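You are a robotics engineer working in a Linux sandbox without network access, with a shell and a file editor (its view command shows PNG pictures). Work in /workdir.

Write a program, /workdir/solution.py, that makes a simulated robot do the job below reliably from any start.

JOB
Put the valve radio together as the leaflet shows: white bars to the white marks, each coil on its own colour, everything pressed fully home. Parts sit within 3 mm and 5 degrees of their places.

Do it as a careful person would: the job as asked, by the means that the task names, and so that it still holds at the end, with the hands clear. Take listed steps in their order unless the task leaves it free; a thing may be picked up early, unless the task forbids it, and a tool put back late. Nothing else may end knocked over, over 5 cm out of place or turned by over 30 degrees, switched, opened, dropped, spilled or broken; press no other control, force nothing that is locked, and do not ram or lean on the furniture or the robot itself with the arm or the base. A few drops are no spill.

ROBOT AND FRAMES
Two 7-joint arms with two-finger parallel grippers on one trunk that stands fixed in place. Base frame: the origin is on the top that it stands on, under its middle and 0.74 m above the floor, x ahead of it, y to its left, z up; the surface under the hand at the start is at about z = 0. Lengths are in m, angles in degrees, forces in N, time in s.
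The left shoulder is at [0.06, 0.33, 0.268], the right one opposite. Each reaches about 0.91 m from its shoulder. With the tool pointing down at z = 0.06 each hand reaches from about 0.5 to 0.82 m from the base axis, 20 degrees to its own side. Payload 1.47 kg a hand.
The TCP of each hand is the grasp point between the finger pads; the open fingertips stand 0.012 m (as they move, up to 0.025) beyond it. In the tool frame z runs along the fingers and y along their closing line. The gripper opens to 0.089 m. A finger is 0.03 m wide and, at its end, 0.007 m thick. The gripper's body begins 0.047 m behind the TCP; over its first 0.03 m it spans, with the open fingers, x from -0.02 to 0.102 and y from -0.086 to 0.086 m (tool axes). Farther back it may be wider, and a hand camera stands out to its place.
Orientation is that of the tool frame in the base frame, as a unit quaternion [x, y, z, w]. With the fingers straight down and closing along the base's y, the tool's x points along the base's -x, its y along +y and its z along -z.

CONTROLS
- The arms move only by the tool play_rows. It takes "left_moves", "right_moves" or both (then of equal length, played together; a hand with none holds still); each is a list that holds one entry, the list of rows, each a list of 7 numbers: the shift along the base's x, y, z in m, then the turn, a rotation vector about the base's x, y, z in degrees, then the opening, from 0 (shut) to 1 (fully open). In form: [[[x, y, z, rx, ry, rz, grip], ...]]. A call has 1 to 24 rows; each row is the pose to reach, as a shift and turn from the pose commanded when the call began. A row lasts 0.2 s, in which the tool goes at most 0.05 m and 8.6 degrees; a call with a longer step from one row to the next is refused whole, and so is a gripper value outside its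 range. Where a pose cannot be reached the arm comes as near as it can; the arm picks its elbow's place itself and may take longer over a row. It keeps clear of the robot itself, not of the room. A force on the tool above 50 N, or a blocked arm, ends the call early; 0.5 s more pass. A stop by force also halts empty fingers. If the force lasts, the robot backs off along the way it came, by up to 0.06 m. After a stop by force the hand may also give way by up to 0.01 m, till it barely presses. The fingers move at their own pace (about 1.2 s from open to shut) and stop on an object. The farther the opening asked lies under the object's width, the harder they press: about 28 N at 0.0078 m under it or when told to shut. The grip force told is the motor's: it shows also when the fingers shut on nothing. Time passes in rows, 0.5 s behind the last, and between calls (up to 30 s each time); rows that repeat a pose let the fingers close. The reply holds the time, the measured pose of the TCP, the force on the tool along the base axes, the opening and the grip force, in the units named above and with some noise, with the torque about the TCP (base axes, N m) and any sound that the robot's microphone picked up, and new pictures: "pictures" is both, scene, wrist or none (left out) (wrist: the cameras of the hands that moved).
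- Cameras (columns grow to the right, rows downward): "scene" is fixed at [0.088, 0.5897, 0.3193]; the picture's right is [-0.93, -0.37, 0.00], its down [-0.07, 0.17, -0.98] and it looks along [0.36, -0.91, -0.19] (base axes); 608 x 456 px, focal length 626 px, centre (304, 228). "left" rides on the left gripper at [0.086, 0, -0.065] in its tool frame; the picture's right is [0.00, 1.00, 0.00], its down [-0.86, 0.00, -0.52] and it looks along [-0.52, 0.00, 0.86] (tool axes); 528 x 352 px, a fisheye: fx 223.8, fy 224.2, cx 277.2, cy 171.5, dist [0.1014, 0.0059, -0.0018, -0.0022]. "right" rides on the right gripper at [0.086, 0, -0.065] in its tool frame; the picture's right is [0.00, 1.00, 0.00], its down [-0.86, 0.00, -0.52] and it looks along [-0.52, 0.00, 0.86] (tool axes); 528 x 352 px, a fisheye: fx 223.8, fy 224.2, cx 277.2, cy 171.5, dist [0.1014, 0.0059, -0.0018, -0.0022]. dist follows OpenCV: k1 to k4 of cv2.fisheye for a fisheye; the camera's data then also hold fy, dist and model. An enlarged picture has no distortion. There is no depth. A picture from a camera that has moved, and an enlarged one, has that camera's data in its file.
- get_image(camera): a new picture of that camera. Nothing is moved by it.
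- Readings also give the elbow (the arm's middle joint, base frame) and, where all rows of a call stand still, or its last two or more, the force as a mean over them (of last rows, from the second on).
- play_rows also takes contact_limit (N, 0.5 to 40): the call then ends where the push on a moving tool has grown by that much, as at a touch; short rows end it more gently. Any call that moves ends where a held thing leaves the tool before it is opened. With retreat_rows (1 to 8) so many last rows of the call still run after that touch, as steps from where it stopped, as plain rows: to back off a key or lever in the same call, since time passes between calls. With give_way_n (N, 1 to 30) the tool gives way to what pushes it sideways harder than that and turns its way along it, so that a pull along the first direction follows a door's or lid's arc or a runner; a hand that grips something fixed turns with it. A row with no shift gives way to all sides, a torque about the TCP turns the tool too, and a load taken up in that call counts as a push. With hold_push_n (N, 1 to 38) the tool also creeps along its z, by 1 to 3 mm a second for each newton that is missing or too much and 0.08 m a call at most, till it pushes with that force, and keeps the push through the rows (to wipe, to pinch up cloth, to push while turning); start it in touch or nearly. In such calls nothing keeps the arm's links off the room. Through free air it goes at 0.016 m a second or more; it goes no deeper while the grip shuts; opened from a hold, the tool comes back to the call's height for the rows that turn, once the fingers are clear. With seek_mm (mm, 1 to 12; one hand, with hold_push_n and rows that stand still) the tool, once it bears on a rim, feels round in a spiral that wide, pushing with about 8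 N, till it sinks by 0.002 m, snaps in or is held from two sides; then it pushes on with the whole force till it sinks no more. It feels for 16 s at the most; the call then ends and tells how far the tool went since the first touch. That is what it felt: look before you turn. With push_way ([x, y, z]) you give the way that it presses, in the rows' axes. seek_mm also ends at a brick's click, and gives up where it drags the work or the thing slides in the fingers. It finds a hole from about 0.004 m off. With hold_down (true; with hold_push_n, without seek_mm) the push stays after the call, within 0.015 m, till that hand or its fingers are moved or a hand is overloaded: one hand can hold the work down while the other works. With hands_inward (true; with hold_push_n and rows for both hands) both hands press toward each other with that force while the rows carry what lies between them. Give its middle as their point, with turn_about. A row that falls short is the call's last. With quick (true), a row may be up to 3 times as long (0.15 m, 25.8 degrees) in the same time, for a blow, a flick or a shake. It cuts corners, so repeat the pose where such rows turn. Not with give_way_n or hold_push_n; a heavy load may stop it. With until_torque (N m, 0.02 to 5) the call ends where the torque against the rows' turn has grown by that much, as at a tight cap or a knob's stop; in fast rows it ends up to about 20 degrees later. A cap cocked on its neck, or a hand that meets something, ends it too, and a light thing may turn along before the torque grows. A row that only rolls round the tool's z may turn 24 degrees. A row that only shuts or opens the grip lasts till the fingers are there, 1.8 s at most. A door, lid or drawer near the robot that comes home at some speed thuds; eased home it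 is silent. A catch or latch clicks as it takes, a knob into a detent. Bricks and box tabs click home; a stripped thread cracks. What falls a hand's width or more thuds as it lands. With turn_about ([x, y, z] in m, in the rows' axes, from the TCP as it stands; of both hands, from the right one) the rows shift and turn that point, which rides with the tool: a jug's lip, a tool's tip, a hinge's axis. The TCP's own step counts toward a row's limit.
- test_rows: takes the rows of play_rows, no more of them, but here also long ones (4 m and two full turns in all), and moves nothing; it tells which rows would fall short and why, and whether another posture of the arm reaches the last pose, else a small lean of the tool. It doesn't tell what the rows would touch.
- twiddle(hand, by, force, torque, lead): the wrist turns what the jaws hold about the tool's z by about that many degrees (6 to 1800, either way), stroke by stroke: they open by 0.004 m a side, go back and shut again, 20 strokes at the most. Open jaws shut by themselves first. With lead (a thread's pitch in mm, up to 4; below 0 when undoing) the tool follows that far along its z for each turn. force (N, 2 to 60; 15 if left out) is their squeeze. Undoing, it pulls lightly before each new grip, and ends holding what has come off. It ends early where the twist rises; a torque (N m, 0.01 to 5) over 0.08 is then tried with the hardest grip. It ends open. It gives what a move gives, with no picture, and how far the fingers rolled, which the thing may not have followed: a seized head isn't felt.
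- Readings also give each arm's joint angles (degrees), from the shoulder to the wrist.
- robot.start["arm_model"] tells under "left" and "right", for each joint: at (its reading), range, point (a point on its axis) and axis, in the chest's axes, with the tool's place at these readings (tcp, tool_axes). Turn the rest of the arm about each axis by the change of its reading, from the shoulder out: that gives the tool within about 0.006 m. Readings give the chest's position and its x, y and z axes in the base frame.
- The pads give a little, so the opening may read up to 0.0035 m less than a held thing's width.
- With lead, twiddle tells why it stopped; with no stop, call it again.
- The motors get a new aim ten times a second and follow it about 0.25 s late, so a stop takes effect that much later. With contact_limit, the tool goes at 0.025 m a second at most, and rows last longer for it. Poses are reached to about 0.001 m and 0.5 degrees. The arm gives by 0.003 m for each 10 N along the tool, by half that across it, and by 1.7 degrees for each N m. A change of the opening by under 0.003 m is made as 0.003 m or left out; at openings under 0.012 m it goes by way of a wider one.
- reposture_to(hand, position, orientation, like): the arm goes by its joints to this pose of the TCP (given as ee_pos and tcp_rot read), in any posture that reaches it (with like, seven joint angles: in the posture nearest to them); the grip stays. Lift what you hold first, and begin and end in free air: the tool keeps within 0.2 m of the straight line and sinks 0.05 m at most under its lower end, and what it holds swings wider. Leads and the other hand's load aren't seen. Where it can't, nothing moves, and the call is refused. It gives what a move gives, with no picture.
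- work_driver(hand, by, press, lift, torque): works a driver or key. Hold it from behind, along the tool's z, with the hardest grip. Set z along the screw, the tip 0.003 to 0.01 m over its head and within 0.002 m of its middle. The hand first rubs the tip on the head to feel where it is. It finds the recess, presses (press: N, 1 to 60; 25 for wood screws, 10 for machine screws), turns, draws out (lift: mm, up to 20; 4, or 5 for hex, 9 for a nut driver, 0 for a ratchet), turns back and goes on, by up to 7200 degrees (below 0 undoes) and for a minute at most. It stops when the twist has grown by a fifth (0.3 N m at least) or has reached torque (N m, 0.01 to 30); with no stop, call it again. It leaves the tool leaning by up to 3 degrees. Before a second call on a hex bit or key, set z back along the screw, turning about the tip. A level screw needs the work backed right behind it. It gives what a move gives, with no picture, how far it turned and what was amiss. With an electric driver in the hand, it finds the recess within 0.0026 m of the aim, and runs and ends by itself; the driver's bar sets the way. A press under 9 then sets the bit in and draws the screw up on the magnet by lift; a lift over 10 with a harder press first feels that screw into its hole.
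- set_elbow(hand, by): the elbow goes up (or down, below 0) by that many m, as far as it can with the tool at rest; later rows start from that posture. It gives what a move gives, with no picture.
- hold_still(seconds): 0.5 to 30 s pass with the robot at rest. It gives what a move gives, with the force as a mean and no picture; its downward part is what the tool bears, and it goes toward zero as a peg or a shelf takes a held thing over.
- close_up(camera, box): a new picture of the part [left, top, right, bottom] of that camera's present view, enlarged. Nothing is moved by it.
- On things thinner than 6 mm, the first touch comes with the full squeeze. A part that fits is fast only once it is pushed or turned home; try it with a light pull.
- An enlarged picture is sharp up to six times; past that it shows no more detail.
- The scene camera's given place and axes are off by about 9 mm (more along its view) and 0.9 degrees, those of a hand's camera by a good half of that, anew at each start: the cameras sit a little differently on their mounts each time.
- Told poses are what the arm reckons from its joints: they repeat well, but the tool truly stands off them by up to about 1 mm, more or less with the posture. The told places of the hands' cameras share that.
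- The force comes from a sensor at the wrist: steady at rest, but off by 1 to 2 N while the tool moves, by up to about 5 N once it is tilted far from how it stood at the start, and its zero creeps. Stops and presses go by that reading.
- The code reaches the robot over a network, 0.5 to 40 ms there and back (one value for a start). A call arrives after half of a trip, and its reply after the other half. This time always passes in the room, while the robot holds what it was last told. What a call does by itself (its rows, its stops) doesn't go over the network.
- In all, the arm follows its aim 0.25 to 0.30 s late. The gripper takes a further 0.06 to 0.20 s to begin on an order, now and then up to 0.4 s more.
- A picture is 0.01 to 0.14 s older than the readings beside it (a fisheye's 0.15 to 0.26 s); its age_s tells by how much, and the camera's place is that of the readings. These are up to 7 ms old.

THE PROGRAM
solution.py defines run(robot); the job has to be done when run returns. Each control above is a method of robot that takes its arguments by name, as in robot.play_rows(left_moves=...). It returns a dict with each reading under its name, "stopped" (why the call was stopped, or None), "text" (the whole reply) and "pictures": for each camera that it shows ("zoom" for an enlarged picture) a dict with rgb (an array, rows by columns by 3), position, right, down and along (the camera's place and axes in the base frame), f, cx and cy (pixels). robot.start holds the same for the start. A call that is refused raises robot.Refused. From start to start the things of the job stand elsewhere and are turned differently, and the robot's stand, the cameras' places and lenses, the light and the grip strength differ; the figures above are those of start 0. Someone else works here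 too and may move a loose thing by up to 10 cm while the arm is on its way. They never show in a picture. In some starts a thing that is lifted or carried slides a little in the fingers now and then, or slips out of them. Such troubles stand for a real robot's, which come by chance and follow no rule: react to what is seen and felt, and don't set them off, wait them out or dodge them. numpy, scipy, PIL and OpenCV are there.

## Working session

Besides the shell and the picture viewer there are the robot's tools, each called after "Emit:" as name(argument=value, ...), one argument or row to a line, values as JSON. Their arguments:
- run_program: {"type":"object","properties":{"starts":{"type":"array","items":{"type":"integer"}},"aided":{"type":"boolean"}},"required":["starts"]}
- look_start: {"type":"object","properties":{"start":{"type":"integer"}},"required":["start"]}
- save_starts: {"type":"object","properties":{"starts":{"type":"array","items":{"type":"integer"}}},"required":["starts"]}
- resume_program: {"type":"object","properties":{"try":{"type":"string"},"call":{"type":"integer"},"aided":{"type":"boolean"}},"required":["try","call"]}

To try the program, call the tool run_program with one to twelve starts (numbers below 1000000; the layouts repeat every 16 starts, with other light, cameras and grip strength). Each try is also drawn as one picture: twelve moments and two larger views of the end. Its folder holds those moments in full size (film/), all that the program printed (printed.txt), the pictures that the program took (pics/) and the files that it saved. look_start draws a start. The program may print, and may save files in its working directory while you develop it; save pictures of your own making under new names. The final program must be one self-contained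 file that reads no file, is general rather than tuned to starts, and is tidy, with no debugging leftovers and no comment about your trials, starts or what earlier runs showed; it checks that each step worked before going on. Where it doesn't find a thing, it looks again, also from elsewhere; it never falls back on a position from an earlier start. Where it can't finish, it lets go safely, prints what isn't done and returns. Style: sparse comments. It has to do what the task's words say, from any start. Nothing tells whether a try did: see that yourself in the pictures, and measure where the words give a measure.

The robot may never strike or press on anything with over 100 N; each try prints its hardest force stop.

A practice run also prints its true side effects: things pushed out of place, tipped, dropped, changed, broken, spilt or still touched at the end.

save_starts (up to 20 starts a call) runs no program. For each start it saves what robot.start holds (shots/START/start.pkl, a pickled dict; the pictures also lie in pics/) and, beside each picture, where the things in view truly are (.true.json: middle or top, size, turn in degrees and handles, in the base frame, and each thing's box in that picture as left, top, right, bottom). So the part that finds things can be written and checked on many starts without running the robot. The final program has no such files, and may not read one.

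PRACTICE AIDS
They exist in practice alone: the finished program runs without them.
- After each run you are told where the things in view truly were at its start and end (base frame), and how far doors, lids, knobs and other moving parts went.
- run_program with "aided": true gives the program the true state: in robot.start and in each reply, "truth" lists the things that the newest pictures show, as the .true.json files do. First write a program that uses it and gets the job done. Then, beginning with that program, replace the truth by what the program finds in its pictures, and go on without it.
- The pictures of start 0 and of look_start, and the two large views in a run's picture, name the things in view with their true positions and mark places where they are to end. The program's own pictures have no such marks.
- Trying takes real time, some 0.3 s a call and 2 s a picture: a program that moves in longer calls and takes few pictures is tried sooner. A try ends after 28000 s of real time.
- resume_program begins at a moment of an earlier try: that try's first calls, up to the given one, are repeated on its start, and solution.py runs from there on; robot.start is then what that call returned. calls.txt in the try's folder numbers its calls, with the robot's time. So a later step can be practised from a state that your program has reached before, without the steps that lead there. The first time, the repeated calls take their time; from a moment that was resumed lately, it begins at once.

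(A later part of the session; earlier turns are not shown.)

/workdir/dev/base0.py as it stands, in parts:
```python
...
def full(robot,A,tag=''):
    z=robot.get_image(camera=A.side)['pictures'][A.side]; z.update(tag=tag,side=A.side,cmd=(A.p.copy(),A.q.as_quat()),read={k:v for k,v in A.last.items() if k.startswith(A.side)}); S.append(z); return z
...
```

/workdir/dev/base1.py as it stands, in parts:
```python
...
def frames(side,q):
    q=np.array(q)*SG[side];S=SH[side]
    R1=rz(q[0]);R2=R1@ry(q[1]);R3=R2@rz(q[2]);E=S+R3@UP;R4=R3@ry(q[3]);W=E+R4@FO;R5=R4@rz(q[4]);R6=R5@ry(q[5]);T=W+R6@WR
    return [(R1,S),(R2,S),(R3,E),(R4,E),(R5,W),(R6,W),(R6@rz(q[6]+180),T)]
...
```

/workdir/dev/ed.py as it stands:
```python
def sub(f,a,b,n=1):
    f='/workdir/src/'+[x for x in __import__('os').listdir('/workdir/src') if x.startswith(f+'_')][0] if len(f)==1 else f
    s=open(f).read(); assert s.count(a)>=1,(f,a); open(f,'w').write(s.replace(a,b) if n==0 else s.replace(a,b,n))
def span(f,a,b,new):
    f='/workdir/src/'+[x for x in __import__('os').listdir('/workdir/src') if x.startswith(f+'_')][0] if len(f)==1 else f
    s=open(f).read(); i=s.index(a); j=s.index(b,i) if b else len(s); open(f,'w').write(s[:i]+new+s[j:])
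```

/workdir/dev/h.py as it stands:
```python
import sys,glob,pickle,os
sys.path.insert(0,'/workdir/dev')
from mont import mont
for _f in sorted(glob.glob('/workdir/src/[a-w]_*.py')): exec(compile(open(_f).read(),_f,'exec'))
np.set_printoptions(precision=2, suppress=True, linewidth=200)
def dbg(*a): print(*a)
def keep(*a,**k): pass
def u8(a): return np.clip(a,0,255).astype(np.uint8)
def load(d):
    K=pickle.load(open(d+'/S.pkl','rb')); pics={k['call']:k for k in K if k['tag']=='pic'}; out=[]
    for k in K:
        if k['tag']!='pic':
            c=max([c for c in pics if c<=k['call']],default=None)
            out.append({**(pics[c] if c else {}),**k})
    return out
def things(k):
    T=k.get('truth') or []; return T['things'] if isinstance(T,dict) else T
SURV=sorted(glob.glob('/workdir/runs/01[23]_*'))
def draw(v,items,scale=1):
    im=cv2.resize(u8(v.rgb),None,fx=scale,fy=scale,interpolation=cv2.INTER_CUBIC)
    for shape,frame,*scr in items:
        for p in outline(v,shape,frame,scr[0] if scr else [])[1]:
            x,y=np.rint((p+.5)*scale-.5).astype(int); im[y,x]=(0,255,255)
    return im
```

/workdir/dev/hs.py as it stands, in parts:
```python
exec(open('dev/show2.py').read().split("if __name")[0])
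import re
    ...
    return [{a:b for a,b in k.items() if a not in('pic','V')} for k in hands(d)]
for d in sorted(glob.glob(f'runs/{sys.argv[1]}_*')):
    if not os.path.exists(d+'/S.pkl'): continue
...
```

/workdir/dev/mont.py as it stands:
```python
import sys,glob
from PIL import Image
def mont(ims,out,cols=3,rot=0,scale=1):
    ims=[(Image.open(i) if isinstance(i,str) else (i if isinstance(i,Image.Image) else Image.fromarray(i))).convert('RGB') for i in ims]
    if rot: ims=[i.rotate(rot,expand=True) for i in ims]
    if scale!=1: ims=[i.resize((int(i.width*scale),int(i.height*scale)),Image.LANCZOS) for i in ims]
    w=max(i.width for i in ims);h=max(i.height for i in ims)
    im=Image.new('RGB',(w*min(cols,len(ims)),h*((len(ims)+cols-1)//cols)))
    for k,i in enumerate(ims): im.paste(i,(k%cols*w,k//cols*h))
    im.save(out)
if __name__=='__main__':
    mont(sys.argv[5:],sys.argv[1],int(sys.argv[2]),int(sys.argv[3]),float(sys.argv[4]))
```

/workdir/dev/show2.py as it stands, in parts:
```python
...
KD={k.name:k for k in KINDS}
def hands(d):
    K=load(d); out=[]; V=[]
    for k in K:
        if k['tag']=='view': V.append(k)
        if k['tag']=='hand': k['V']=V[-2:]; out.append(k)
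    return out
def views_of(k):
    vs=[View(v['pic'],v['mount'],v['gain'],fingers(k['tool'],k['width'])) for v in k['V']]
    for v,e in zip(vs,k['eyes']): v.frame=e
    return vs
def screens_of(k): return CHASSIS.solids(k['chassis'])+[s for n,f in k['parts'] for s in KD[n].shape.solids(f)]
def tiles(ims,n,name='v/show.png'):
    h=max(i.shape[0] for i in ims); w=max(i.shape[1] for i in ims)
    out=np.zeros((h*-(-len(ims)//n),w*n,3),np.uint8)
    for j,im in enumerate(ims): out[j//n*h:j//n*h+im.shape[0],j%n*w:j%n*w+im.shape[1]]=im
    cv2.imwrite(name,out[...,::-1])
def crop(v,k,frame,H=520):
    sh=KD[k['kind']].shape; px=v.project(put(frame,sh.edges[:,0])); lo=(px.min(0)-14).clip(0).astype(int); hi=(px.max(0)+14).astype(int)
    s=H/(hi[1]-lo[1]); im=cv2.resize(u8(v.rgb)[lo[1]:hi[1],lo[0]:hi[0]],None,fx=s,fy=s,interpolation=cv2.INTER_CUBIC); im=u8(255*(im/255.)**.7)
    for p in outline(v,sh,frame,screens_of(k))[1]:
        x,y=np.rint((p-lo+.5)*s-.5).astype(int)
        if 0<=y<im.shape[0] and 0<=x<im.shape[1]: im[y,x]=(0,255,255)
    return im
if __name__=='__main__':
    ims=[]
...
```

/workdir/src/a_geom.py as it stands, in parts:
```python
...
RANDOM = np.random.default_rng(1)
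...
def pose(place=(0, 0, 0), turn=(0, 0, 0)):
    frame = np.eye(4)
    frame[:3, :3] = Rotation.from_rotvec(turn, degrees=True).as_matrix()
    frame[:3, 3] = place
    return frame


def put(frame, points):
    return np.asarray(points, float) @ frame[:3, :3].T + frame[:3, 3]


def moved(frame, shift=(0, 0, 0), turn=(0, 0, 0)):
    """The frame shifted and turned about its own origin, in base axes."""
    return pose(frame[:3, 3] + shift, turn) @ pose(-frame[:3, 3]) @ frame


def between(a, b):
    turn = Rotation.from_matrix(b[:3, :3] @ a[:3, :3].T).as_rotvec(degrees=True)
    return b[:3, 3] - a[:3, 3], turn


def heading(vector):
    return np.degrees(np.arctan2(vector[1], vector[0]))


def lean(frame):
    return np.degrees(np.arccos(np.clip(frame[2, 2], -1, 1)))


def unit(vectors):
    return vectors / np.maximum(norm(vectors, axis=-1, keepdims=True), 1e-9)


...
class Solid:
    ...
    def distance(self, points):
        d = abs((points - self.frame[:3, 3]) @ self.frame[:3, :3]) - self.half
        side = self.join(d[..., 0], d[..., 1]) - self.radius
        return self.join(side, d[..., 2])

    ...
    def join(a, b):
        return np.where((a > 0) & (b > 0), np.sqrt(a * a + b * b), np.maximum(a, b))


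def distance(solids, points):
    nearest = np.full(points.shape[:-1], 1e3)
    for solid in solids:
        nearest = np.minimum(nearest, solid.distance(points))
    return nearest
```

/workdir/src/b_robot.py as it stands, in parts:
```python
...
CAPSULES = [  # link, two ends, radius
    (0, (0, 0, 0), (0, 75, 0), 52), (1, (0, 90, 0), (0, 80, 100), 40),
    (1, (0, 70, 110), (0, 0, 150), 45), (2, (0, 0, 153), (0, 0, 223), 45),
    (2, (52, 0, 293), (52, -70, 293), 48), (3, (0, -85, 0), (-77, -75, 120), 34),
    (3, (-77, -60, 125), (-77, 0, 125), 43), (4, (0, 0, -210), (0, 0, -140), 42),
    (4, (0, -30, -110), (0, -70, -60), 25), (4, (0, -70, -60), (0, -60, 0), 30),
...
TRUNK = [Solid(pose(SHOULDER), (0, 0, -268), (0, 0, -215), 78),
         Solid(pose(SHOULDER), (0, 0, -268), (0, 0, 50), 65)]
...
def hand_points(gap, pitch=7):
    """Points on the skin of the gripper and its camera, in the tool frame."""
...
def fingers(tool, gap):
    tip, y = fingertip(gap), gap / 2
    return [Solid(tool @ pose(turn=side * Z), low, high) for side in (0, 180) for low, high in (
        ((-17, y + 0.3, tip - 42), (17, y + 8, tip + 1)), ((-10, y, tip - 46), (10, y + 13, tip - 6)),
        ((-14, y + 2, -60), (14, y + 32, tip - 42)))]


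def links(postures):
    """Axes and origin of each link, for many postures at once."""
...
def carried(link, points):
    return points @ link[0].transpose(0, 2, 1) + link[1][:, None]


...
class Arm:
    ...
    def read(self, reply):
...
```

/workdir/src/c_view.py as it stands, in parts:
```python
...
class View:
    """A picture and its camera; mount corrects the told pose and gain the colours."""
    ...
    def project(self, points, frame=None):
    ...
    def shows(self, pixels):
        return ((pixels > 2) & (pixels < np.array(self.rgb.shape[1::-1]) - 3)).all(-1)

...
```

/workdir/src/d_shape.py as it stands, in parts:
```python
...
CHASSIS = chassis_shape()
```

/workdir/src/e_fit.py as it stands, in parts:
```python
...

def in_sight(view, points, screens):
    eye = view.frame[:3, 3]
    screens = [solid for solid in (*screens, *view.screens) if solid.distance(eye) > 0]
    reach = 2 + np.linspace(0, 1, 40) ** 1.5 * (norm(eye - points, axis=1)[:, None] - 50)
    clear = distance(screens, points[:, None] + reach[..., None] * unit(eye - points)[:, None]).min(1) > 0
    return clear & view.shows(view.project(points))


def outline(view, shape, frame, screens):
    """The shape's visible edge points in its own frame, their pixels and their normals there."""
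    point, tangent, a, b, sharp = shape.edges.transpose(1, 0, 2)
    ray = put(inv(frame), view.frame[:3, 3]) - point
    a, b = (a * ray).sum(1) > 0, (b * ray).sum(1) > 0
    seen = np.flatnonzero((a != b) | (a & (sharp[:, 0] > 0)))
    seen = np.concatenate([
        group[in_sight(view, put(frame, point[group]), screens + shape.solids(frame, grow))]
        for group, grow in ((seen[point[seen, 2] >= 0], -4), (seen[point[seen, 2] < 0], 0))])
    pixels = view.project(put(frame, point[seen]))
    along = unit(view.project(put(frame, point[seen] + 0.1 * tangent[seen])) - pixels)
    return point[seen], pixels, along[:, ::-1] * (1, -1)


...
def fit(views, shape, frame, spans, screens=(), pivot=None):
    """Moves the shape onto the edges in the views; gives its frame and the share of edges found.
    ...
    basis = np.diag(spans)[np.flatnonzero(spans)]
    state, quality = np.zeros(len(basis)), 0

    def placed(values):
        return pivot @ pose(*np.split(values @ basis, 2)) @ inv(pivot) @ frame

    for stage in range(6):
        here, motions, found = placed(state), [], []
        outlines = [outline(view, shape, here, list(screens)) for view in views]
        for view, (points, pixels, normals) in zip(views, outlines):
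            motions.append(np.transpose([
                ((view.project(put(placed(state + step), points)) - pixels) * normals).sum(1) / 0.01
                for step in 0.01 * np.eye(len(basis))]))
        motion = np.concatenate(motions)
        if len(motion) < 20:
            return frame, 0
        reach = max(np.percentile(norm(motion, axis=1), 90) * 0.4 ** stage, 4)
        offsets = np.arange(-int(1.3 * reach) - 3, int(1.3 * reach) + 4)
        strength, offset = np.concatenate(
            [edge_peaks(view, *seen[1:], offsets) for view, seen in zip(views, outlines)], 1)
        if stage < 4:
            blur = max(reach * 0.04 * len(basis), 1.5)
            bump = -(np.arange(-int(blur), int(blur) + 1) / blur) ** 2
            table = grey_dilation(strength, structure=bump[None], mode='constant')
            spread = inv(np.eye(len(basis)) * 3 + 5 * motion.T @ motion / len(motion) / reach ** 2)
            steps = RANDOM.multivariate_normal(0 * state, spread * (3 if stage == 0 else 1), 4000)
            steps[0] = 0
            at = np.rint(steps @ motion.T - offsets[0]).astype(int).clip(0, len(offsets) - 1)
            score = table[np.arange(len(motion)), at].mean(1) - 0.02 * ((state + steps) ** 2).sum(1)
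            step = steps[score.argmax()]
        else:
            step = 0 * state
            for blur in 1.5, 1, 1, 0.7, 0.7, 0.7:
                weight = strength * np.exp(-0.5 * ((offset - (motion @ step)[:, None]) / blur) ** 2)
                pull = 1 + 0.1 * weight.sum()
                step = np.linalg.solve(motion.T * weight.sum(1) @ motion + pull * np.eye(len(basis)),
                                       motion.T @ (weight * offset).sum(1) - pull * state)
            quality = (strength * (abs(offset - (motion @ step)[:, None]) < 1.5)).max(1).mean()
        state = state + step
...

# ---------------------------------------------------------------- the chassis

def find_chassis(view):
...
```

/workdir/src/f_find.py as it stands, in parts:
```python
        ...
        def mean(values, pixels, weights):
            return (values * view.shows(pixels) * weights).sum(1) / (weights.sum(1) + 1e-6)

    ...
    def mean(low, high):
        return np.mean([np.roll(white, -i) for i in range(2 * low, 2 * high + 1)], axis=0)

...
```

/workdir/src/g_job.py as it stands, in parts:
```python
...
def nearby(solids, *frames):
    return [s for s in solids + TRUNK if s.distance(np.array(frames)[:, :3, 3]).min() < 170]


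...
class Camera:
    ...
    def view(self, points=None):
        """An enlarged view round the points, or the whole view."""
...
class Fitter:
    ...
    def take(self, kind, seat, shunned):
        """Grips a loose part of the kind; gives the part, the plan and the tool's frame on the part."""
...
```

```bash
cd /workdir && cat > dev/ls.py <<'E'
exec(open('dev/show2.py').read().split("if __name")[0])
import re
ims=[]
for d in sorted(glob.glob(f'runs/{sys.argv[1]}_*')):
    if not os.path.exists(d+'/S.pkl'): continue
    out=[];E=[];prev=None
    for k in load(d):
        if k['tag']=='view': V=k
        if k['tag']!='locate': continue
        kind=KD[k['kind']]; c=put(k['frame'],(kind.shape.height-(kind.stroke if kind.period else 0))/2*Z)
        T=things(k)
        if not T: continue
        t=min(T,key=lambda t:norm(np.multiply(t['centre'],1000)-c)); e=c-np.multiply(t['centre'],1000)
        if norm(e)>20: continue
        E.append(e)
        if norm(e[:2])>1.9:
            out.append(f"{k['kind']} {e.round(1)}")
            v=View(V['pic'],V['mount'],V['gain'],fingers(V['tool'],V['width'])); p=v.project(c).astype(int); im=draw(v,[(kind.shape,k['frame'])],2)
            ims.append(im[max(0,2*p[1]-150):2*p[1]+150,max(0,2*p[0]-150):2*p[0]+150])
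    print(d[5:],np.mean(E,0).round(1),np.std(E,0).round(1),re.sub(' +',' ','; '.join(out)))
if ims: tiles(ims[:12],4)
E
python dev/ls.py 018; grep -h "^calib" runs/018*/log.txt | cut -c1-150
```

```text
018_start32 [-0.4  0.3 -0.3] [0.6 0.4 0. ] 
018_start33 [ 0.5  0.5 -0.5] [0.5 0.3 0. ] 
018_start34 [ 0.2  0.1 -0.2] [0.6 0.4 0. ] 
018_start35 [-0.  -0.  -0.6] [0.4 0.5 0. ] 
018_start36 [ 0.5 -0.5 -0.6] [0.4 0.3 0. ] 
018_start37 [-1.4 -0.2 -1.8] [0.7 0.5 0. ] green coil [-1.8 1. -1.8]; green coil [-1.9 0.3 -1.8]; crystal [-2.1 0.1 -1.8]; crystal [-2.4 0.4 -1.8]; plug [-2.9 -0.4 -1.8]; plug [-3.2 -0.4 -1.8]
018_start40 [ 0.1  0.6 -0.4] [0.4 0.3 0. ] 
018_start41 [ 0.1 -0.7 -0.2] [0.4 0.4 0. ] 
018_start43 [-0.2 -0.5 -0.9] [0.5 0.4 0. ] 
018_start46 [-0.8 -0.5 -0.1] [0.5 0.3 0. ] 
calib [28, 28, 28, 28, 28] [-3.71  3.22  5.7  -0.01 -0.41  0.25] [322.43 -65.07   0.2 ] [-0.06  0.08 -0.25] 0.19983989818115333 [0.23 0.02]
calib [28, 28, 28, 28, 28] [  0.57   3.02 -13.48  -0.45  -0.07  -0.64] [323.08 -64.24  -0.  ] [ 0.07 -0.02  0.99] 0.1957408567022867 [0.31 0.02]
calib [28, 28, 28, 28, 28] [ 0.31 -3.3  -6.16 -0.39 -0.41 -0.06] [322.82 -64.58   0.25] [ 0.01 -0.04  0.09] 0.20012099137346695 [0.3  0.01]
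calib [28, 28, 28, 28, 28] [ 1.67  0.5  -3.95  0.17 -0.41  0.26] [ 272.83 -214.79   -0.12] [-0.    0.05 -0.31] 0.23444963194435786 [0.29 0.04]
calib [28, 28, 28, 28, 28] [-0.7  -3.99 -7.98  0.07  0.24  0.21] [ 323.76 -164.63   -0.12] [ 0.   -0.05 -0.18] 0.18887933471376073 [0.26 0.02]
calib [28, 28, 25, 28, 28] [ 0.67  5.8   7.06 -0.19  0.11  0.21] [322.31 -66.14  -1.33] [-0.24  0.2   0.04] 0.2090346615091221 [0.33 0.03]
calib [28, 28, 28, 28, 28] [-0.32 -1.36 -4.59  0.08  0.06  0.13] [321.83 -64.51   0.89] [ 0.16  0.12 -0.21] 0.23574726709313154 [0.96 0.15]
calib [28, 28, 28, 28, 28] [-5.3  -1.68  8.58  0.48  0.05 -0.16] [322.4  -64.57   0.19] [-0.05  0.01  0.18] 0.18025266355124359 [0.22 0.01]
calib [28, 28, 27, 28, 28] [-2.39  3.44 -6.76 -0.31  0.09 -0.29] [322.72 -64.87   0.06] [-0.04 -0.06  0.52] 0.1653371718850849 [0.17 0.03]
calib [28, 28, 28, 28, 28] [ 2.36 -0.73 -7.59  0.52 -0.06 -0.35] [323.51 -65.51   0.31] [-0.07 -0.01  0.33] 0.2007315278507349 [0.24 0.02]
calib [28, 28, 28, 28, 28] [ 2.62  0.73  2.24  0.51 -0.    0.05] [ 272.55 -215.35   -0.36] [-0.09  0.14  0.05] 0.20130113953229056 [0.5  0.02]
calib [28, 28, 28, 28, 28] [ 2.44 -3.59  1.01 -0.39  0.73 -0.02] [ 273.23 -216.14    0.41] [-0.14 -0.01  0.26] 0.20281933215528625 [0.17 0.03]
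```

View /workdir/v/show.png

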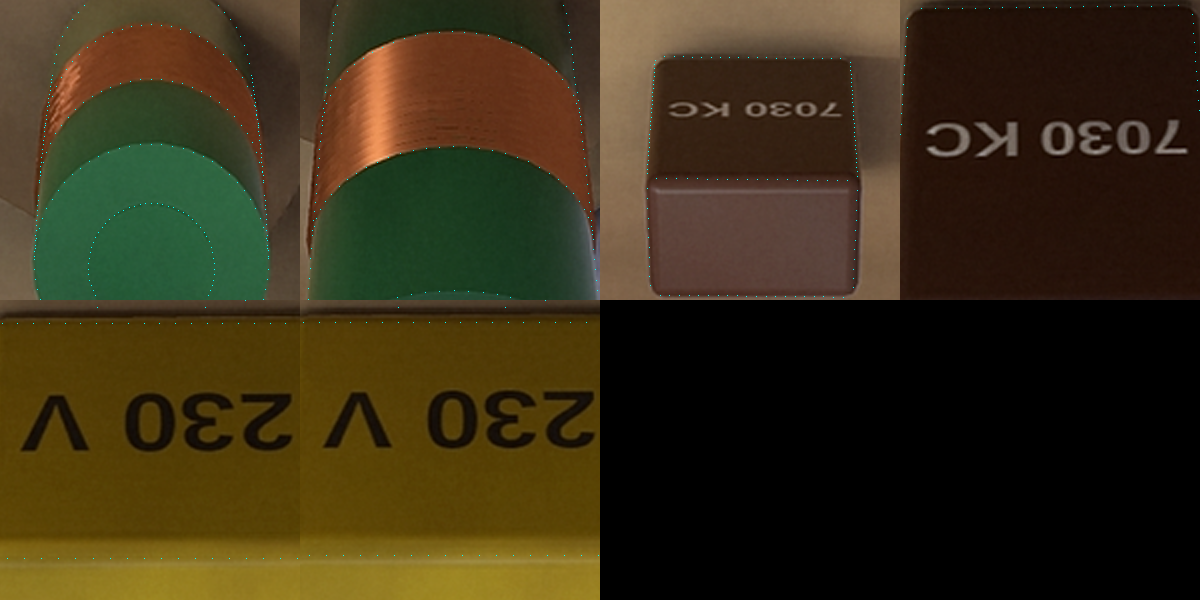

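```bash
cd /workdir && cat > dev/t8.py <<'E'
exec(open('dev/show2.py').read().split("if __name")[0])
import time,resource,cProfile,pstats
def rss(): return resource.getrusage(0).ru_maxrss//1024
W=[]
if not os.path.exists('dev/wit.pkl'):
    for d in sorted(glob.glob('runs/01[78]_*')):
        if not os.path.exists(d+'/S.pkl'): continue
        K=load(d); V=[k for k in K if k['tag']=='view' and k['side']=='left'][:6]; W.append((d,V,[k for k in K if k['tag']=='witness'][0]['frame']))
    pickle.dump(W,open('dev/wit.pkl','wb')); sys.exit()
W=pickle.load(open('dev/wit.pkl','rb'))
print(rss())
pr=cProfile.Profile(); pr.enable()
for d,V,chassis in W:
    mount=pose(); t=time.time(); qs=[]
    for i,spans in enumerate(((25, 25, 0, 0, 0, 3), (4, 10, 6, 1.5, 1.5, 1.5), (4, 10, 6, 1, 1, 1))):
        views=[View(v['pic'],mount,1,fingers(v['tool'],v['width'])) for v in V[2*i:2*i+2]]
        seen,q=fit(views,CHASSIS,chassis,spans); qs.append(q)
        mount=inv(views[0].told) @ chassis @ inv(seen) @ views[0].frame
    print(d[5:],np.array(qs),*between(pose(),mount),round(time.time()-t,1),rss())
pr.disable(); pstats.Stats(pr).sort_stats('tottime').print_stats(7)
E
python dev/t8.py; python dev/t8.py | grep . | cut -c1-150
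```

```text
179
017_start10 [0.52 0.61 0.61] [ 0.36  3.14 -3.99] [ 0.27  0.11 -0.12] 6.8 606
017_start11 [0.5  0.61 0.61] [ 4.16 -0.59  4.64] [-0.04 -0.46  0.04] 6.4 606
017_start3 [0.48 0.59 0.6 ] [ 6.35  3.03 -0.84] [ 0.01 -0.36 -0.43] 6.2 609
017_start5 [0.44 0.61 0.61] [-1.6  -5.06  1.01] [0.06 0.05 0.03] 5.0 612
017_start6 [0.4  0.6  0.61] [-1.77  5.18 -3.96] [ 0.26  0.11 -0.85] 6.4 612
017_start9 [0.28 0.61 0.61] [ 2.94 -2.91  7.27] [ 0.39  0.28 -0.12] 6.6 612
018_start32 [0.27 0.61 0.62] [ 1.06 -6.13  5.41] [ 0.18  0.4  -0.06] 7.5 612
018_start33 [0.33 0.58 0.58] [ 6.35 -2.2   3.64] [ 0.24  0.34 -0.42] 9.5 612
018_start34 [0.34 0.61 0.61] [-1.71 -3.49  3.05] [ 0.09  0.01 -0.24] 10.2 612
018_start35 [0.32 0.56 0.57] [-3.79 -4.72  3.29] [ 0.13 -0.17  0.05] 11.0 612
018_start36 [0.23 0.32 0.42] [-1.04 -1.38 -6.48] [ 1.23 -0.26  0.12] 8.4 612
018_start37 [0.27 0.57 0.57] [-0.24 -0.06 -4.49] [-0.55  0.38 -0.46] 7.7 612
018_start40 [0.31 0.57 0.58] [-1.26 -2.97 11.34] [-0.36 -0.09 -0.89] 7.2 612
018_start41 [0.4  0.56 0.57] [ 2.88 -1.23 -5.29] [-0.22 -0.39  0.01] 7.1 612
018_start43 [0.31 0.58 0.58] [-6.31  2.35 -3.88] [-0.16 -0.   -0.36] 7.3 612
018_start46 [0.36 0.55 0.56] [ 1.46 -4.97 -3.44] [ 0.14 -0.35 -0.56] 7.6 612
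         867627 function calls (867475 primitive calls) in 120.889 seconds
   Ordered by: internal time
   List reduced from 252 to 7 due to restriction <7>
   ncalls  tottime  percall  cumtime  percall filename:lineno(function)
       48   58.501    1.219  115.788    2.412 /workdir/src/e_fit.py:40(fit)
    14176    9.146    0.001    9.146    0.001 {method 'astype' of 'numpy.ndarray' objects}
    16768    8.994    0.001    8.994    0.001 {method 'reduce' of 'numpy.ufunc' objects}
    32256    8.100    0.000    8.114    0.000 /workdir/src/a_geom.py:82(join)
    16128    7.689    0.000   16.612    0.001 /workdir/src/a_geom.py:77(distance)
      576    4.149    0.007   10.868    0.019 /workdir/src/e_fit.py:25(edge_peaks)
```

```bash
cd /workdir && cat > /tmp/e.py <<'E'
exec(open('dev/ed.py').read())
span('e',"def in_sight(","def outline(",'''def in_sight(view, points, screens):
    eye, clear = view.frame[:3, 3], view.shows(view.project(points))
    if len(points):
        reach = 2 + np.linspace(0, 1, 40) ** 1.5 * (norm(eye - points, axis=1)[:, None] - 50)
        rays = points[:, None] + reach[..., None] * unit(eye - points)[:, None]
        middle = rays.mean(0)
        girth = norm(rays - middle, axis=-1).max(0)
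        for solid in *screens, *view.screens:
            close = solid.distance(middle) <= girth
            if close.any() and solid.distance(eye) > 0:
                clear &= solid.distance(rays[:, close]).min(1) > 0
    return clear


''')
sub('e',"def outline(view, shape, frame, screens):","def outline(view, shape, frame, screens, most=1500):")
sub('e',"""    seen = np.concatenate([
        group[""","""    seen = RANDOM.permutation(seen)[:most]
    seen = np.concatenate([
        group[""")
sub('e',"outline(view, shape, here, list(screens))","outline(view, shape, here, list(screens), 300 if stage < 4 else 1500)")
sub('e',"""            at = np.rint(steps @ motion.T - offsets[0]).astype(int).clip(0, len(offsets) - 1)
            score = table[np.arange(len(motion)), at].mean(1) - 0.02 * ((state + steps) ** 2).sum(1)
            step = steps[score.argmax()]
""","""            score = sum(row.take((steps @ way + (0.5 - offsets[0])).astype(int), mode='clip')
                        for row, way in zip(table, motion)) / len(motion)
            step = steps[np.argmax(score - 0.02 * ((state + steps) ** 2).sum(1))]
""")
sub('e',"""# ---------------------------------------------------------------- the chassis
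""",'''def best_fit(views, shape, frame, spans, screens, pivot, tries=4):
    """The best of several fits from scattered beginnings."""
    results = []
    for attempt in range(tries):
        scatter = RANDOM.normal(0, np.multiply(spans, 0.5 * bool(attempt)))
        start = pivot @ pose(*np.split(scatter, 2)) @ inv(pivot) @ frame
        start = fit(views, shape, start, spans, screens, pivot)[0]
        results.append(fit(views, shape, start, spans, screens, pivot))
    return max(results, key=lambda result: result[1])


# ---------------------------------------------------------------- the chassis
''')
E
python /tmp/e.py; cat > dev/t8.py <<'E'
exec(open('dev/show2.py').read().split("if __name")[0])
import time,resource,cProfile,pstats
def rss(): return resource.getrusage(0).ru_maxrss//1024
W=pickle.load(open('dev/wit.pkl','rb'))
print(rss())
pr=cProfile.Profile(); pr.enable()
for d,V,chassis in W:
    mount=pose(); t=time.time(); qs=[]
    views=[View(v['pic'],mount,1,fingers(v['tool'],v['width'])) for v in V[:2]]
    pivot=views[0].frame.copy(); pivot[:3,3]=put(chassis,40*Z)
    for i in range(4):
        seen,q=best_fit(views,CHASSIS,chassis,(12,12,14,1,1,1.2),[],pivot,1); qs.append(q)
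        seen,q=fit(views,CHASSIS,seen,(3,3,8,1,1,1),[],pivot); qs.append(q)
    mount=inv(views[0].told) @ chassis @ inv(seen) @ views[0].frame
    print(d[5:],np.array(qs),*between(pose(),mount),round(time.time()-t,1),rss())
pr.disable(); pstats.Stats(pr).sort_stats('tottime').print_stats(5)
E
python dev/t8.py | grep . | cut -c1-150
```

```text
179
017_start10 [0.61 0.6  0.6  0.61 0.61 0.6  0.61 0.61] [ 0.33  3.22 -3.99] [ 0.28  0.11 -0.13] 3.4 226
017_start11 [0.6  0.61 0.6  0.61 0.61 0.61 0.61 0.6 ] [ 4.18 -0.61  4.74] [-0.05 -0.47  0.03] 3.6 250
017_start3 [0.6  0.59 0.59 0.6  0.6  0.6  0.6  0.61] [ 6.39  3.03 -0.59] [-0.   -0.37 -0.42] 3.5 250
017_start5 [0.62 0.62 0.61 0.62 0.62 0.62 0.62 0.62] [-1.59 -5.15  0.9 ] [0.04 0.06 0.03] 3.5 252
017_start6 [0.6  0.6  0.6  0.61 0.6  0.6  0.61 0.61] [-1.76  5.34 -4.22] [ 0.27  0.11 -0.84] 3.5 252
017_start9 [0.61 0.61 0.61 0.6  0.61 0.61 0.61 0.6 ] [ 2.83 -3.22  7.61] [ 0.36  0.29 -0.11] 3.4 252
018_start32 [0.62 0.62 0.62 0.62 0.62 0.61 0.62 0.61] [ 1.18 -6.3   5.68] [ 0.17  0.39 -0.07] 3.8 252
018_start33 [0.57 0.56 0.57 0.57 0.57 0.57 0.56 0.56] [ 6.37 -2.27  4.11] [ 0.24  0.33 -0.43] 3.8 252
018_start34 [0.62 0.63 0.62 0.62 0.62 0.63 0.62 0.62] [-1.74 -3.6   3.24] [ 0.09  0.01 -0.2 ] 3.6 252
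018_start35 [0.56 0.58 0.56 0.57 0.57 0.56 0.56 0.56] [-3.95 -4.82  3.2 ] [ 0.1  -0.15  0.06] 3.6 252
018_start36 [0.61 0.6  0.61 0.61 0.61 0.61 0.61 0.61] [ 0.16 -8.71  7.78] [ 0.32 -0.19  0.39] 3.7 252
018_start37 [0.58 0.58 0.58 0.58 0.57 0.58 0.57 0.58] [-0.25 -0.03 -4.77] [-0.56  0.38 -0.45] 3.4 252
018_start40 [0.58 0.58 0.58 0.58 0.58 0.57 0.57 0.58] [-1.24 -3.09 11.4 ] [-0.37 -0.09 -0.88] 3.5 252
018_start41 [0.58 0.58 0.57 0.57 0.57 0.57 0.58 0.57] [ 2.91 -1.18 -5.13] [-0.2  -0.4   0.01] 3.5 252
018_start43 [0.59 0.58 0.6  0.59 0.59 0.59 0.59 0.59] [-6.28  2.37 -4.34] [-0.16 -0.01 -0.36] 3.5 252
018_start46 [0.59 0.59 0.58 0.58 0.57 0.58 0.57 0.57] [ 1.48 -5.03 -3.02] [ 0.12 -0.35 -0.56] 3.8 252
         4649701 function calls (4649469 primitive calls) in 57.190 seconds
   Ordered by: internal time
   List reduced from 253 to 5 due to restriction <5>
   ncalls  tottime  percall  cumtime  percall filename:lineno(function)
   437271   10.386    0.000   14.208    0.000 /workdir/src/e_fit.py:79(<genexpr>)
     4608    7.302    0.002    7.302    0.002 {remap}
    80651    6.755    0.000    6.755    0.000 {method 'reduce' of 'numpy.ufunc' objects}
     2304    3.784    0.002   17.039    0.007 /workdir/src/e_fit.py:17(outline)
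     2304    3.656    0.002   13.630    0.006 /workdir/src/e_fit.py:32(edge_peaks)
```

```bash
cd /workdir && sed -n '503,509p' runs/018_start37/detail.txt | grep -o "^[0-9]* \|joint angles=[^]]*]" | tr '\n' ' '; python - <<'E'
exec(open('/workdir/dev/h.py').read())
import re
def parts(q,gap):
    fr=links(q); P=hand_points(gap); pts=carried(fr[6],P); o=[]
    for s in TRUNK: d=s.distance(pts)[0]; o.append((round(d.min(),1),P[d.argmin()]))
    for i,a,b,r in CAPSULES[:4]:
        c=carried(fr[i],np.linspace(a,b,3)); d=norm(pts[:,None]-c[:,:,None],axis=-1).min(1)[0]-r; o.append((round(d.min(),1),P[d.argmin()]))
    return min(o,key=lambda t:t[0])
def selfroom(q):
    fr=links(q); o=[]
    for n,(i,a,b,r) in enumerate(CAPSULES):
        if i<4: continue
        c=carried(fr[i],np.linspace(a,b,5))[0]
        o+=[(round(distance(TRUNK,c).min()-r,1),n,'T')]
        for m,(j,a2,b2,r2) in enumerate(CAPSULES[:4]):
            c2=carried(fr[j],np.linspace(a2,b2,5))[0]; o.append((round(norm(c[:,None]-c2,axis=-1).min()-r-r2,1),n,m))
    return sorted(o,key=lambda t:t[0])[:3]
for q in [12.7,-35.2,-0.3,178.2,-0.3,62.1,-0.2],[12.7,-35.9,-0.3,178.2,-0.3,62.8,-0.3],[12.7, -43.1, -0.3, 175.7, -0.4, 72.6, -0.3],[-15.8, -65.9, 25.7, 180.8, 27.1, 70.0, 13.4],[18.1, -56.4, 23.2, 180.7, 23.7, 55.9, 2.7]:
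    print(q,str(parts(np.array(q),33)).replace('np.float64',''),str(selfroom(np.array(q))).replace('np.float64',''))
Q=[]
for f in glob.glob('runs/018*/detail.txt'):
    Q+=[eval(m) for m in re.findall(r'joint angles=(\[[^]]*\])',open(f).read())]
Q=np.array(Q); print(np.histogram(Q[:,3],np.arange(170,182))[0]); print(np.unique(Q[Q[:,3]>177][:,1:6].round(),axis=0)[::3])
E
```

```text
503  joint angles=[12.9, -43.8, -0.2, 176.0, -0.5, 72.7, -0.3] 504  505  joint angles=[12.8, -37.7, -0.2, 177.9, -0.4, 64.8, 0.0] 506  joint angles=[12.8, -37.8, -0.2, 177.9, -0.4, 64.8, 0.0] 507  508  joint angles=[12.7, -38.9, -0.2, 177.8, -0.4, 66.0, 0.0] 509  joint angles=[12.7, -38.8, -0.2, 177.8, -0.4, 66.0, 0.0] [12.7, -35.2, -0.3, 178.2, -0.3, 62.1, -0.2] ((4.7), array([-16. , -16.5,  24.5])) [((35.0), 11, 'T'), ((37.0), 10, 'T'), ((44.4), 9, 'T')]
[12.7, -35.9, -0.3, 178.2, -0.3, 62.8, -0.3] ((4.2), array([-16. , -16.5,  24.5])) [((34.5), 11, 'T'), ((36.5), 10, 'T'), ((44.2), 9, 'T')]
[12.7, -43.1, -0.3, 175.7, -0.4, 72.6, -0.3] ((17.8), array([-16. , -16.5,  24.5])) [((39.6), 11, 'T'), ((41.6), 10, 'T'), ((52.8), 7, 3)]
[-15.8, -65.9, 25.7, 180.8, 27.1, 70.0, 13.4] ((45.6), array([-56.,  16., -80.])) [((1.1), 10, 'T'), ((9.6), 9, 'T'), ((11.0), 11, 'T')]
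[18.1, -56.4, 23.2, 180.7, 23.7, 55.9, 2.7] ((65.1), array([-56.,  16., -80.])) [((4.4), 10, 'T'), ((8.9), 9, 'T'), ((13.2), 11, 'T')]
[ 51  48  55  63 102 100  87  59  25   0   6]
[[-99. -58. 178. -51. 107.]
 [-95. -56. 178. -49. 104.]
 [-47.   2. 178.   1.  54.]
 [-46.   1. 177.   0.  54.]
 [-46.   2. 177.   0.  54.]
 [-46.  15. 177.  14.  48.]
 [-45. -11. 178. -10.  46.]
 [-45.  12. 177.  10.  47.]
 [-44. -10. 178.  -2.  54.]
 [-44.   2. 178.   0.  52.]
 [-43.  -7. 178.  -2.  48.]
 [-42.   2. 179.   3.  44.]
 [-38.  -0. 178.  -0.  65.]
 [-35. -14. 177. -22.  27.]
 [-34. -14. 177. -22.  27.]]
```

```bash
cd /workdir && cat > dev/show4.py <<'E'
exec(open('dev/show2.py').read().split("if __name")[0])
ims=[]
for a in sys.argv[1:]:
    d,i=a.split(':'); H=hands('runs/'+d)
    for i in i.split(','):
        k=H[int(i)]; ims+=[crop(v,k,k['frame'],330)[:,:330] for v in views_of(k)]
tiles(ims,4)
E
python dev/show4.py 018_start41:9,10 018_start46:9 018_start32:9; grep -A22 "^plug plan" runs/018_start41/log.txt | cut -c1-150 | grep -v "jump\|locate"; for s in 34 43; do grep -B8 MISSED runs/018_start$s/log.txt | cut -c1-170 | sed -n '1,4p;8p';  grep -A4 MISSED runs/018_start$s/log.txt | cut -c1-170 | tail -2; done
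```

```text
plug plan -180 0 -5 cost 5 tight 0 0 stops 1 1 lift 170 [  6. -52.   0. 157.   1.  79.   6.]
 gripped 20.8 (array([0.15, 0.42, 0.46]), array([-0.02,  0.16,  0.17]))
 chassis [-0.8  -0.29] q0.68
 chassis [ 0.11 -0.34] q0.52
 in hand [-2.88 -0.42  1.82] [-0.04  1.75 -0.1 ] q0.66 at [ 326.9  -170.3   128.55] 179.7 TRUTH yellow voltage plug [ 325. -170.  134.] yaw -90.0 tilt
 chassis [-0.71 -0.07] q0.66
 chassis [ 0.11 -0.49] q0.51
 in hand [ 0.21  0.19 -0.11] [ 0.01 -0.88 -0.11] q0.64 at [ 323.44 -170.96  130.09] 179.9 TRUTH yellow voltage plug [ 321. -171.  136.] yaw -90.0 tilt
   push [1.07 0.59 5.49] [ 0.8 -0.1 -1.4] 0
   push [0.97 0.19 6.19] [-0.8 -0.1  4.3] 0
   push [0.87 0.49 5.89] [ 0.2 -2.1  5.8] -2
   push [0.77 0.39 4.79] [-1.1 -0.2  7.7] 1
   push [0.97 0.19 3.79] [-3.  -1.3 11.7] -5
   push [0.77 0.19 3.69] [-0.2 -2.4 11.8] 10
   push [ 0.77 -0.01  3.49] [-0.8  0.6 13. ] -3
   push [0.53 0.33 6.01] [-0.1  0.   0.3] 0
   push [0.53 0.33 5.91] [-0.2  0.4  4. ] 0
   push [0.83 1.13 5.81] [-0.7 -1.4  8.2] 0
 chassis [-0.12  0.13] q0.58
 in hand [ 0.57 -0.37 -0.32] [0.21 0.28 0.  ] q0.84 at [265.36  27.08 131.03] 50.4 TRUTH small cream knob [266.  27. 140.] yaw 142.0 tilt 0
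   push [ 0.07 -0.03 10.19] [-0.4 -0.5  0.4] 0
   push [-0.13  0.27 10.09] [-0.3 -3.2  5.1] 0
   push [-0.13 -0.03 10.09] [-1.7 -1.7 13.6] 0
 in hand [0.17 0.08 0.07] [ 0.14  0.61 -0.  ] q0.84 at [265.18  27.47 130.05] 50.4 TRUTH small cream knob [266.  27. 139.] yaw 142.0 tilt 1
   push [ 0.27  0.14 10.61] [ 0.3 -0.4  0.4] 0
 chassis [0.07 0.1 ] q0.86
 chassis [-0.07  0.35] q0.59
 in hand [ 0.37 -0.36  0.3 ] [0.79 0.31 2.14] q0.71 at [ 327.69 -314.88  129.66] -2.3 TRUTH big valve [ 328. -314.  178.] yaw 90.0 tilt 0
   push [ 0.5   0.   11.11] [ 0.1 -1.   1. ] -29
   push [ 1.5   0.2  10.21] [-2.6  2.1 14.8] -122
 in hand [-0.04 -0.17 -0.63] [-0.08 -0.08 -1.63] q0.71 at [ 327.4  -314.25  130.1 ] 1.5 TRUTH big valve [ 327. -314.  178.] yaw 93.0 tilt 0
   push [ 0.62 -0.3  11.13] [-1.  -0.3  1.1] -11
```

View /workdir/v/show.png

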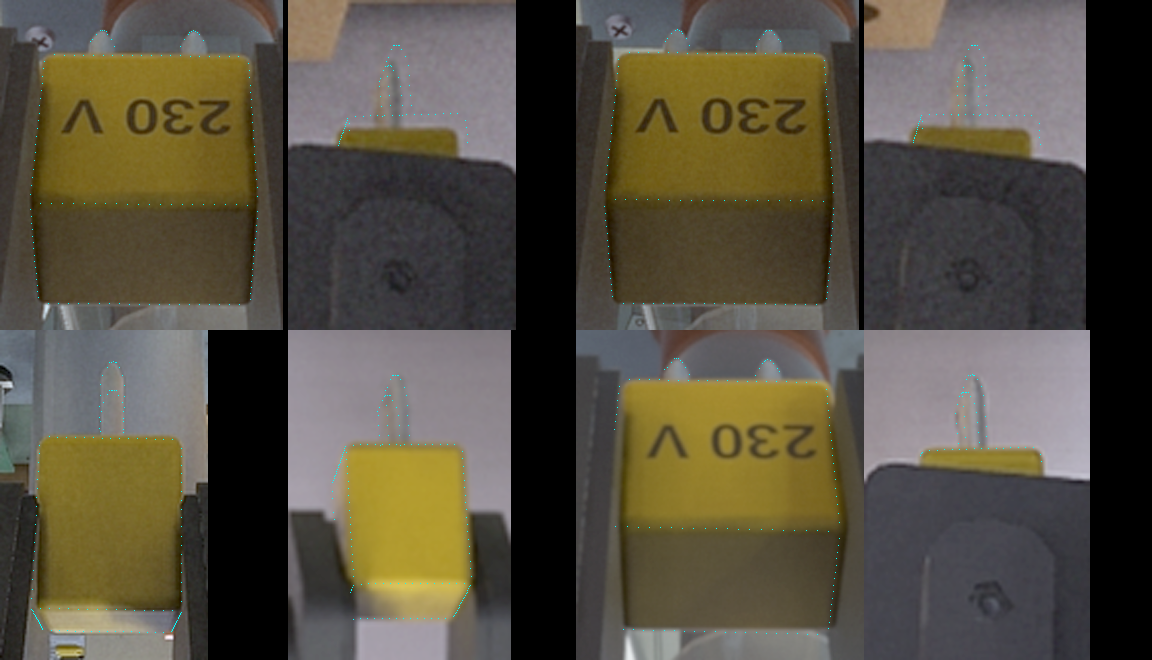

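```bash
cd /workdir && cat > /tmp/e.py <<'E'
exec(open('dev/ed.py').read())
sub('e',"""        reach = max(np.percentile""","""        shares = np.concatenate([np.full(len(m), (len(m) + 20) ** -POWER) for m in motions])
        shares /= shares.mean()
        reach = max(np.percentile""")
sub('e',"""for view, seen in zip(views, outlines)], 1)
""","""for view, seen in zip(views, outlines)], 1)
        strength *= shares[:, None]
""")
sub('e',"def in_sight(","POWER = 0.6\n\n\ndef in_sight(")
span('e',"def best_fit(","# ------",'''def best_fit(views, shape, frames, spans, screens, pivot):
    """The best fit from the frames, the likeliest first, and from beginnings scattered round them."""
    results = []
    for frame, scatter in product(frames, (0, 0.5)):
        start = pivot @ pose(*np.split(scatter * RANDOM.normal(0, spans), 2)) @ inv(pivot) @ frame
        start = fit(views, shape, start, spans, screens, pivot)[0]
        results.append(fit(views, shape, start, spans, screens, pivot))
    return max(results, key=lambda result: result[1] - 0.004 * norm((result[0] - frames[0])[:3, 3]))


''')
E
python /tmp/e.py; cat > dev/t9.py <<'E'
exec(open('dev/show2.py').read().split("if __name")[0])
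from multiprocessing import Pool
import time,re
if not os.path.exists('dev/hands18.pkl'):
    R=[]
    for d in sorted(glob.glob('runs/018_*')):
        if os.path.exists(d+'/S.pkl') and '36' not in d:
            for i,k in enumerate(hands(d)):
                kind=KD[k['kind']]; c=put(k['frame'],(kind.shape.height-(kind.stroke if kind.period else 0))/2*Z)
                t=min(things(k),key=lambda t:norm(np.multiply(t['centre'],1000)-c))
                if norm(np.multiply(t['centre'],1000)-c)<10: k['tr']=t; k['txt']=f'{d[14:]}:{i}'; R.append(k)
    pickle.dump(R,open('dev/hands18.pkl','wb'))
R=pickle.load(open('dev/hands18.pkl','rb'))
def shrink(k,pxmm):
    vs=views_of(k); v=vs[0]; s=pxmm/(v.picture['f']/norm(v.frame[:3,3]-k['frame'][:3,3]))
    if s<1:
        p=dict(v.picture); n=int(p['rgb'].shape[0]*s); s=n/p['rgb'].shape[0]; p['rgb']=cv2.resize(p['rgb'],None,fx=s,fy=s,interpolation=cv2.INTER_AREA)
        for a in('f','fy','cx','cy'):
            if a in p: p[a]=p[a]*s
        w=View(p,pose(),k['V'][0]['gain'],v.screens); w.frame=v.frame; vs[0]=w
    return vs
def one(a):
    global POWER
    i,POWER,pxmm=a
    k=R[i]; kind=KD[k['kind']]; vs=shrink(k,pxmm); S=nearby(screens_of(k),k['frame'])
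    f0=k['tool']@k['hold']
    frame,q=best_fit(vs,kind.shape,[moved(f0,-s*Z) for s in (0,6)],(3,1.5,5,3,6,4*bool(kind.period)),S,k['tool']@pose(kind.depth*Z))
    tr=k['tr']; c=put(frame,(kind.shape.height-(kind.stroke if kind.period else 0))/2*Z)
    ch=k['chassis'][:3,3]; off=ch-np.array([round((ch[0]-23)/50)*50+23,round((ch[1]+15)/50)*50-15,0])
    e=c-off-np.multiply(tr['centre'],1000); ray=unit(c-vs[0].frame[:3,3])
    return [*e,e@ray,(heading(frame[:,0])+90-tr['yaw']+90)%180-90 if kind.period else 0,lean(frame)-tr['tilt'],q]
if __name__=='__main__':
    P=Pool(2)
    for opt in eval(sys.argv[2]):
        print(opt)
        for name in sys.argv[1].split(','):
            I=[i for i,k in enumerate(R) if name in k['kind']]; t=time.time()
            o=np.array(P.map(one,[(i,*opt) for i in I])); print(' ',name,len(I),'rms',np.sqrt((o**2).mean(0))[:6],'ray',o[:,3].mean().round(2),'maxxy',norm(o[:,:2],axis=1).max().round(1),'q',o[:,6].min().round(2),o[:,6].mean().round(2),round(time.time()-t))
E
python dev/t9.py plug,crystal,knob "[(0,99),(.6,99),(1,99),(.6,4),(.6,3)]"; python dev/t9.py valve,coil,can "[(0,99),(.6,4)]"
```

```text
(0, 99)
(0, 99)multiprocessing.pool.RemoteTraceback: 
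"""
Traceback (most recent call last):
  File "/workdir/dev/t9.py", line 27, in one
    frame,q=best_fit(vs,kind.shape,[moved(f0,-s*Z) for s in (0,6)],(3,1.5,5,3,6,4*bool(kind.period)),S,k['tool']@pose(kind.depth*Z))
            ~~~~~~~~^^^^^^^^^^^^^^^^^^^^^^^^^^^^^^^^^^^^^^^^^^^^^^^^^^^^^^^^^^^^^^^^^^^^^^^^^^^^^^^^^^^^^^^^^^^^^^^^^^^^^^^^^^^^^^^^
  File "/workdir/src/e_fit.py", line 105, in best_fit
    start = fit(views, shape, start, spans, screens, pivot)[0]
            ~~~^^^^^^^^^^^^^^^^^^^^^^^^^^^^^^^^^^^^^^^^^^^^
  File "/workdir/src/e_fit.py", line 72, in fit
    shares /= shares.mean()
numpy._core._exceptions._UFuncOutputCastingError: Cannot cast ufunc 'divide' output from dtype('float64') to dtype('int64') with casting rule 'same_kind'
"""

The above exception was the direct cause of the following exception:

Traceback (most recent call last):
  File "/workdir/dev/t9.py", line 38, in <module>
    o=np.array(P.map(one,[(i,*opt) for i in I])); print(' ',name,len(I),'rms',np.sqrt((o**2).mean(0))[:6],'ray',o[:,3].mean().round(2),'maxxy',norm(o[:,:2],axis=1).max().round(1),'q',o[:,6].min().round(2),o[:,6].mean().round(2),round(time.time()-t))
               ~~~~~^^^^^^^^^^^^^^^^^^^^^^^^^^^
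numpy._core._exceptions._UFuncOutputCastingError: Cannot cast ufunc 'divide' output from dtype('float64') to dtype('int64') with casting rule 'same_kind'
multiprocessing.pool.RemoteTraceback: 
"""
Traceback (most recent call last):
  File "/workdir/dev/t9.py", line 27, in one
    frame,q=best_fit(vs,kind.shape,[moved(f0,-s*Z) for s in (0,6)],(3,1.5,5,3,6,4*bool(kind.period)),S,k['tool']@pose(kind.depth*Z))
            ~~~~~~~~^^^^^^^^^^^^^^^^^^^^^^^^^^^^^^^^^^^^^^^^^^^^^^^^^^^^^^^^^^^^^^^^^^^^^^^^^^^^^^^^^^^^^^^^^^^^^^^^^^^^^^^^^^^^^^^^
  File "/workdir/src/e_fit.py", line 105, in best_fit
    start = fit(views, shape, start, spans, screens, pivot)[0]
            ~~~^^^^^^^^^^^^^^^^^^^^^^^^^^^^^^^^^^^^^^^^^^^^
  File "/workdir/src/e_fit.py", line 72, in fit
    shares /= shares.mean()
numpy._core._exceptions._UFuncOutputCastingError: Cannot cast ufunc 'divide' output from dtype('float64') to dtype('int64') with casting rule 'same_kind'
"""

The above exception was the direct cause of the following exception:

Traceback (most recent call last):
  File "/workdir/dev/t9.py", line 38, in <module>
    o=np.array(P.map(one,[(i,*opt) for i in I])); print(' ',name,len(I),'rms',np.sqrt((o**2).mean(0))[:6],'ray',o[:,3].mean().round(2),'maxxy',norm(o[:,:2],axis=1).max().round(1),'q',o[:,6].min().round(2),o[:,6].mean().round(2),round(time.time()-t))
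               ~~~~~^^^^^^^^^^^^^^^^^^^^^^^^^^^
numpy._core._exceptions._UFuncOutputCastingError: Cannot cast ufunc 'divide' output from dtype('float64') to dtype('int64') with casting rule 'same_kind'
```

```bash
cd /workdir && (python dev/t9.py plug,crystal,knob "[(0.,99),(.6,99),(1.,99),(.6,4),(.6,3)]"; python dev/t9.py valve,coil,can "[(0.,99),(.6,4)]") 2>&1 | tail -32
```

```text
(0.0, 99)
  plug 9 rms [1.16 0.54 0.93 1.47 0.48 1.34] ray 0.84 maxxy 2.4 q 0.61 0.66 5
  crystal 9 rms [0.48 0.38 0.37 0.54 0.3  0.53] ray 0.41 maxxy 1.0 q 0.7 0.75 6
  knob 28 rms [0.46 0.46 0.4  0.47 0.   0.49] ray -0.17 maxxy 1.1 q 0.67 0.82 18
(0.6, 99)
  plug 9 rms [0.87 0.54 0.75 1.17 0.52 1.32] ray 0.65 maxxy 1.9 q 0.59 0.66 5
  crystal 9 rms [0.49 0.38 0.35 0.53 0.38 0.51] ray 0.4 maxxy 1.1 q 0.67 0.74 5
  knob 28 rms [0.47 0.47 0.42 0.49 0.   0.55] ray -0.18 maxxy 1.1 q 0.68 0.82 17
(1.0, 99)
  plug 9 rms [0.65 0.67 0.57 1.01 0.74 1.52] ray 0.56 maxxy 1.7 q 0.59 0.65 6
  crystal 9 rms [0.54 0.39 0.34 0.57 0.38 1.06] ray 0.39 maxxy 1.3 q 0.7 0.74 6
  knob 28 rms [0.47 0.48 0.42 0.5  0.   0.6 ] ray -0.17 maxxy 1.1 q 0.68 0.81 19
(0.6, 4)
  plug 9 rms [0.82 0.51 0.72 1.09 0.42 1.29] ray 0.57 maxxy 1.7 q 0.59 0.66 6
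  crystal 9 rms [0.55 0.4  0.32 0.58 0.46 1.03] ray 0.4 maxxy 1.3 q 0.67 0.76 6
  knob 28 rms [0.48 0.47 0.43 0.51 0.   0.56] ray -0.19 maxxy 1.1 q 0.67 0.81 18
(0.6, 3)
  plug 9 rms [0.38 0.47 0.32 0.46 0.56 1.14] ray 0.04 maxxy 1.0 q 0.6 0.69 6
  crystal 9 rms [0.43 0.39 0.3  0.47 0.45 0.78] ray 0.36 maxxy 0.9 q 0.73 0.79 6
  knob 28 rms [0.48 0.48 0.44 0.52 0.   0.6 ] ray -0.18 maxxy 1.1 q 0.69 0.81 18
(0.0, 99)
  valve 37 rms [0.43 0.62 0.35 0.48 0.8  0.36] ray -0.17 maxxy 2.1 q 0.56 0.67 36
  coil 18 rms [0.53 0.4  0.47 0.57 0.97 0.33] ray -0.03 maxxy 1.3 q 0.59 0.7 14
  can 19 rms [0.44 0.29 0.39 0.45 0.   0.31] ray 0.08 maxxy 1.1 q 0.68 0.74 15
(0.6, 4)
  valve 37 rms [0.44 0.58 0.33 0.46 1.16 0.36] ray -0.18 maxxy 2.1 q 0.56 0.67 36
  coil 18 rms [0.53 0.41 0.48 0.58 0.95 0.33] ray -0.02 maxxy 1.3 q 0.61 0.7 14
  can 19 rms [0.44 0.29 0.38 0.44 0.   0.32] ray 0.07 maxxy 1.1 q 0.68 0.74 15
```

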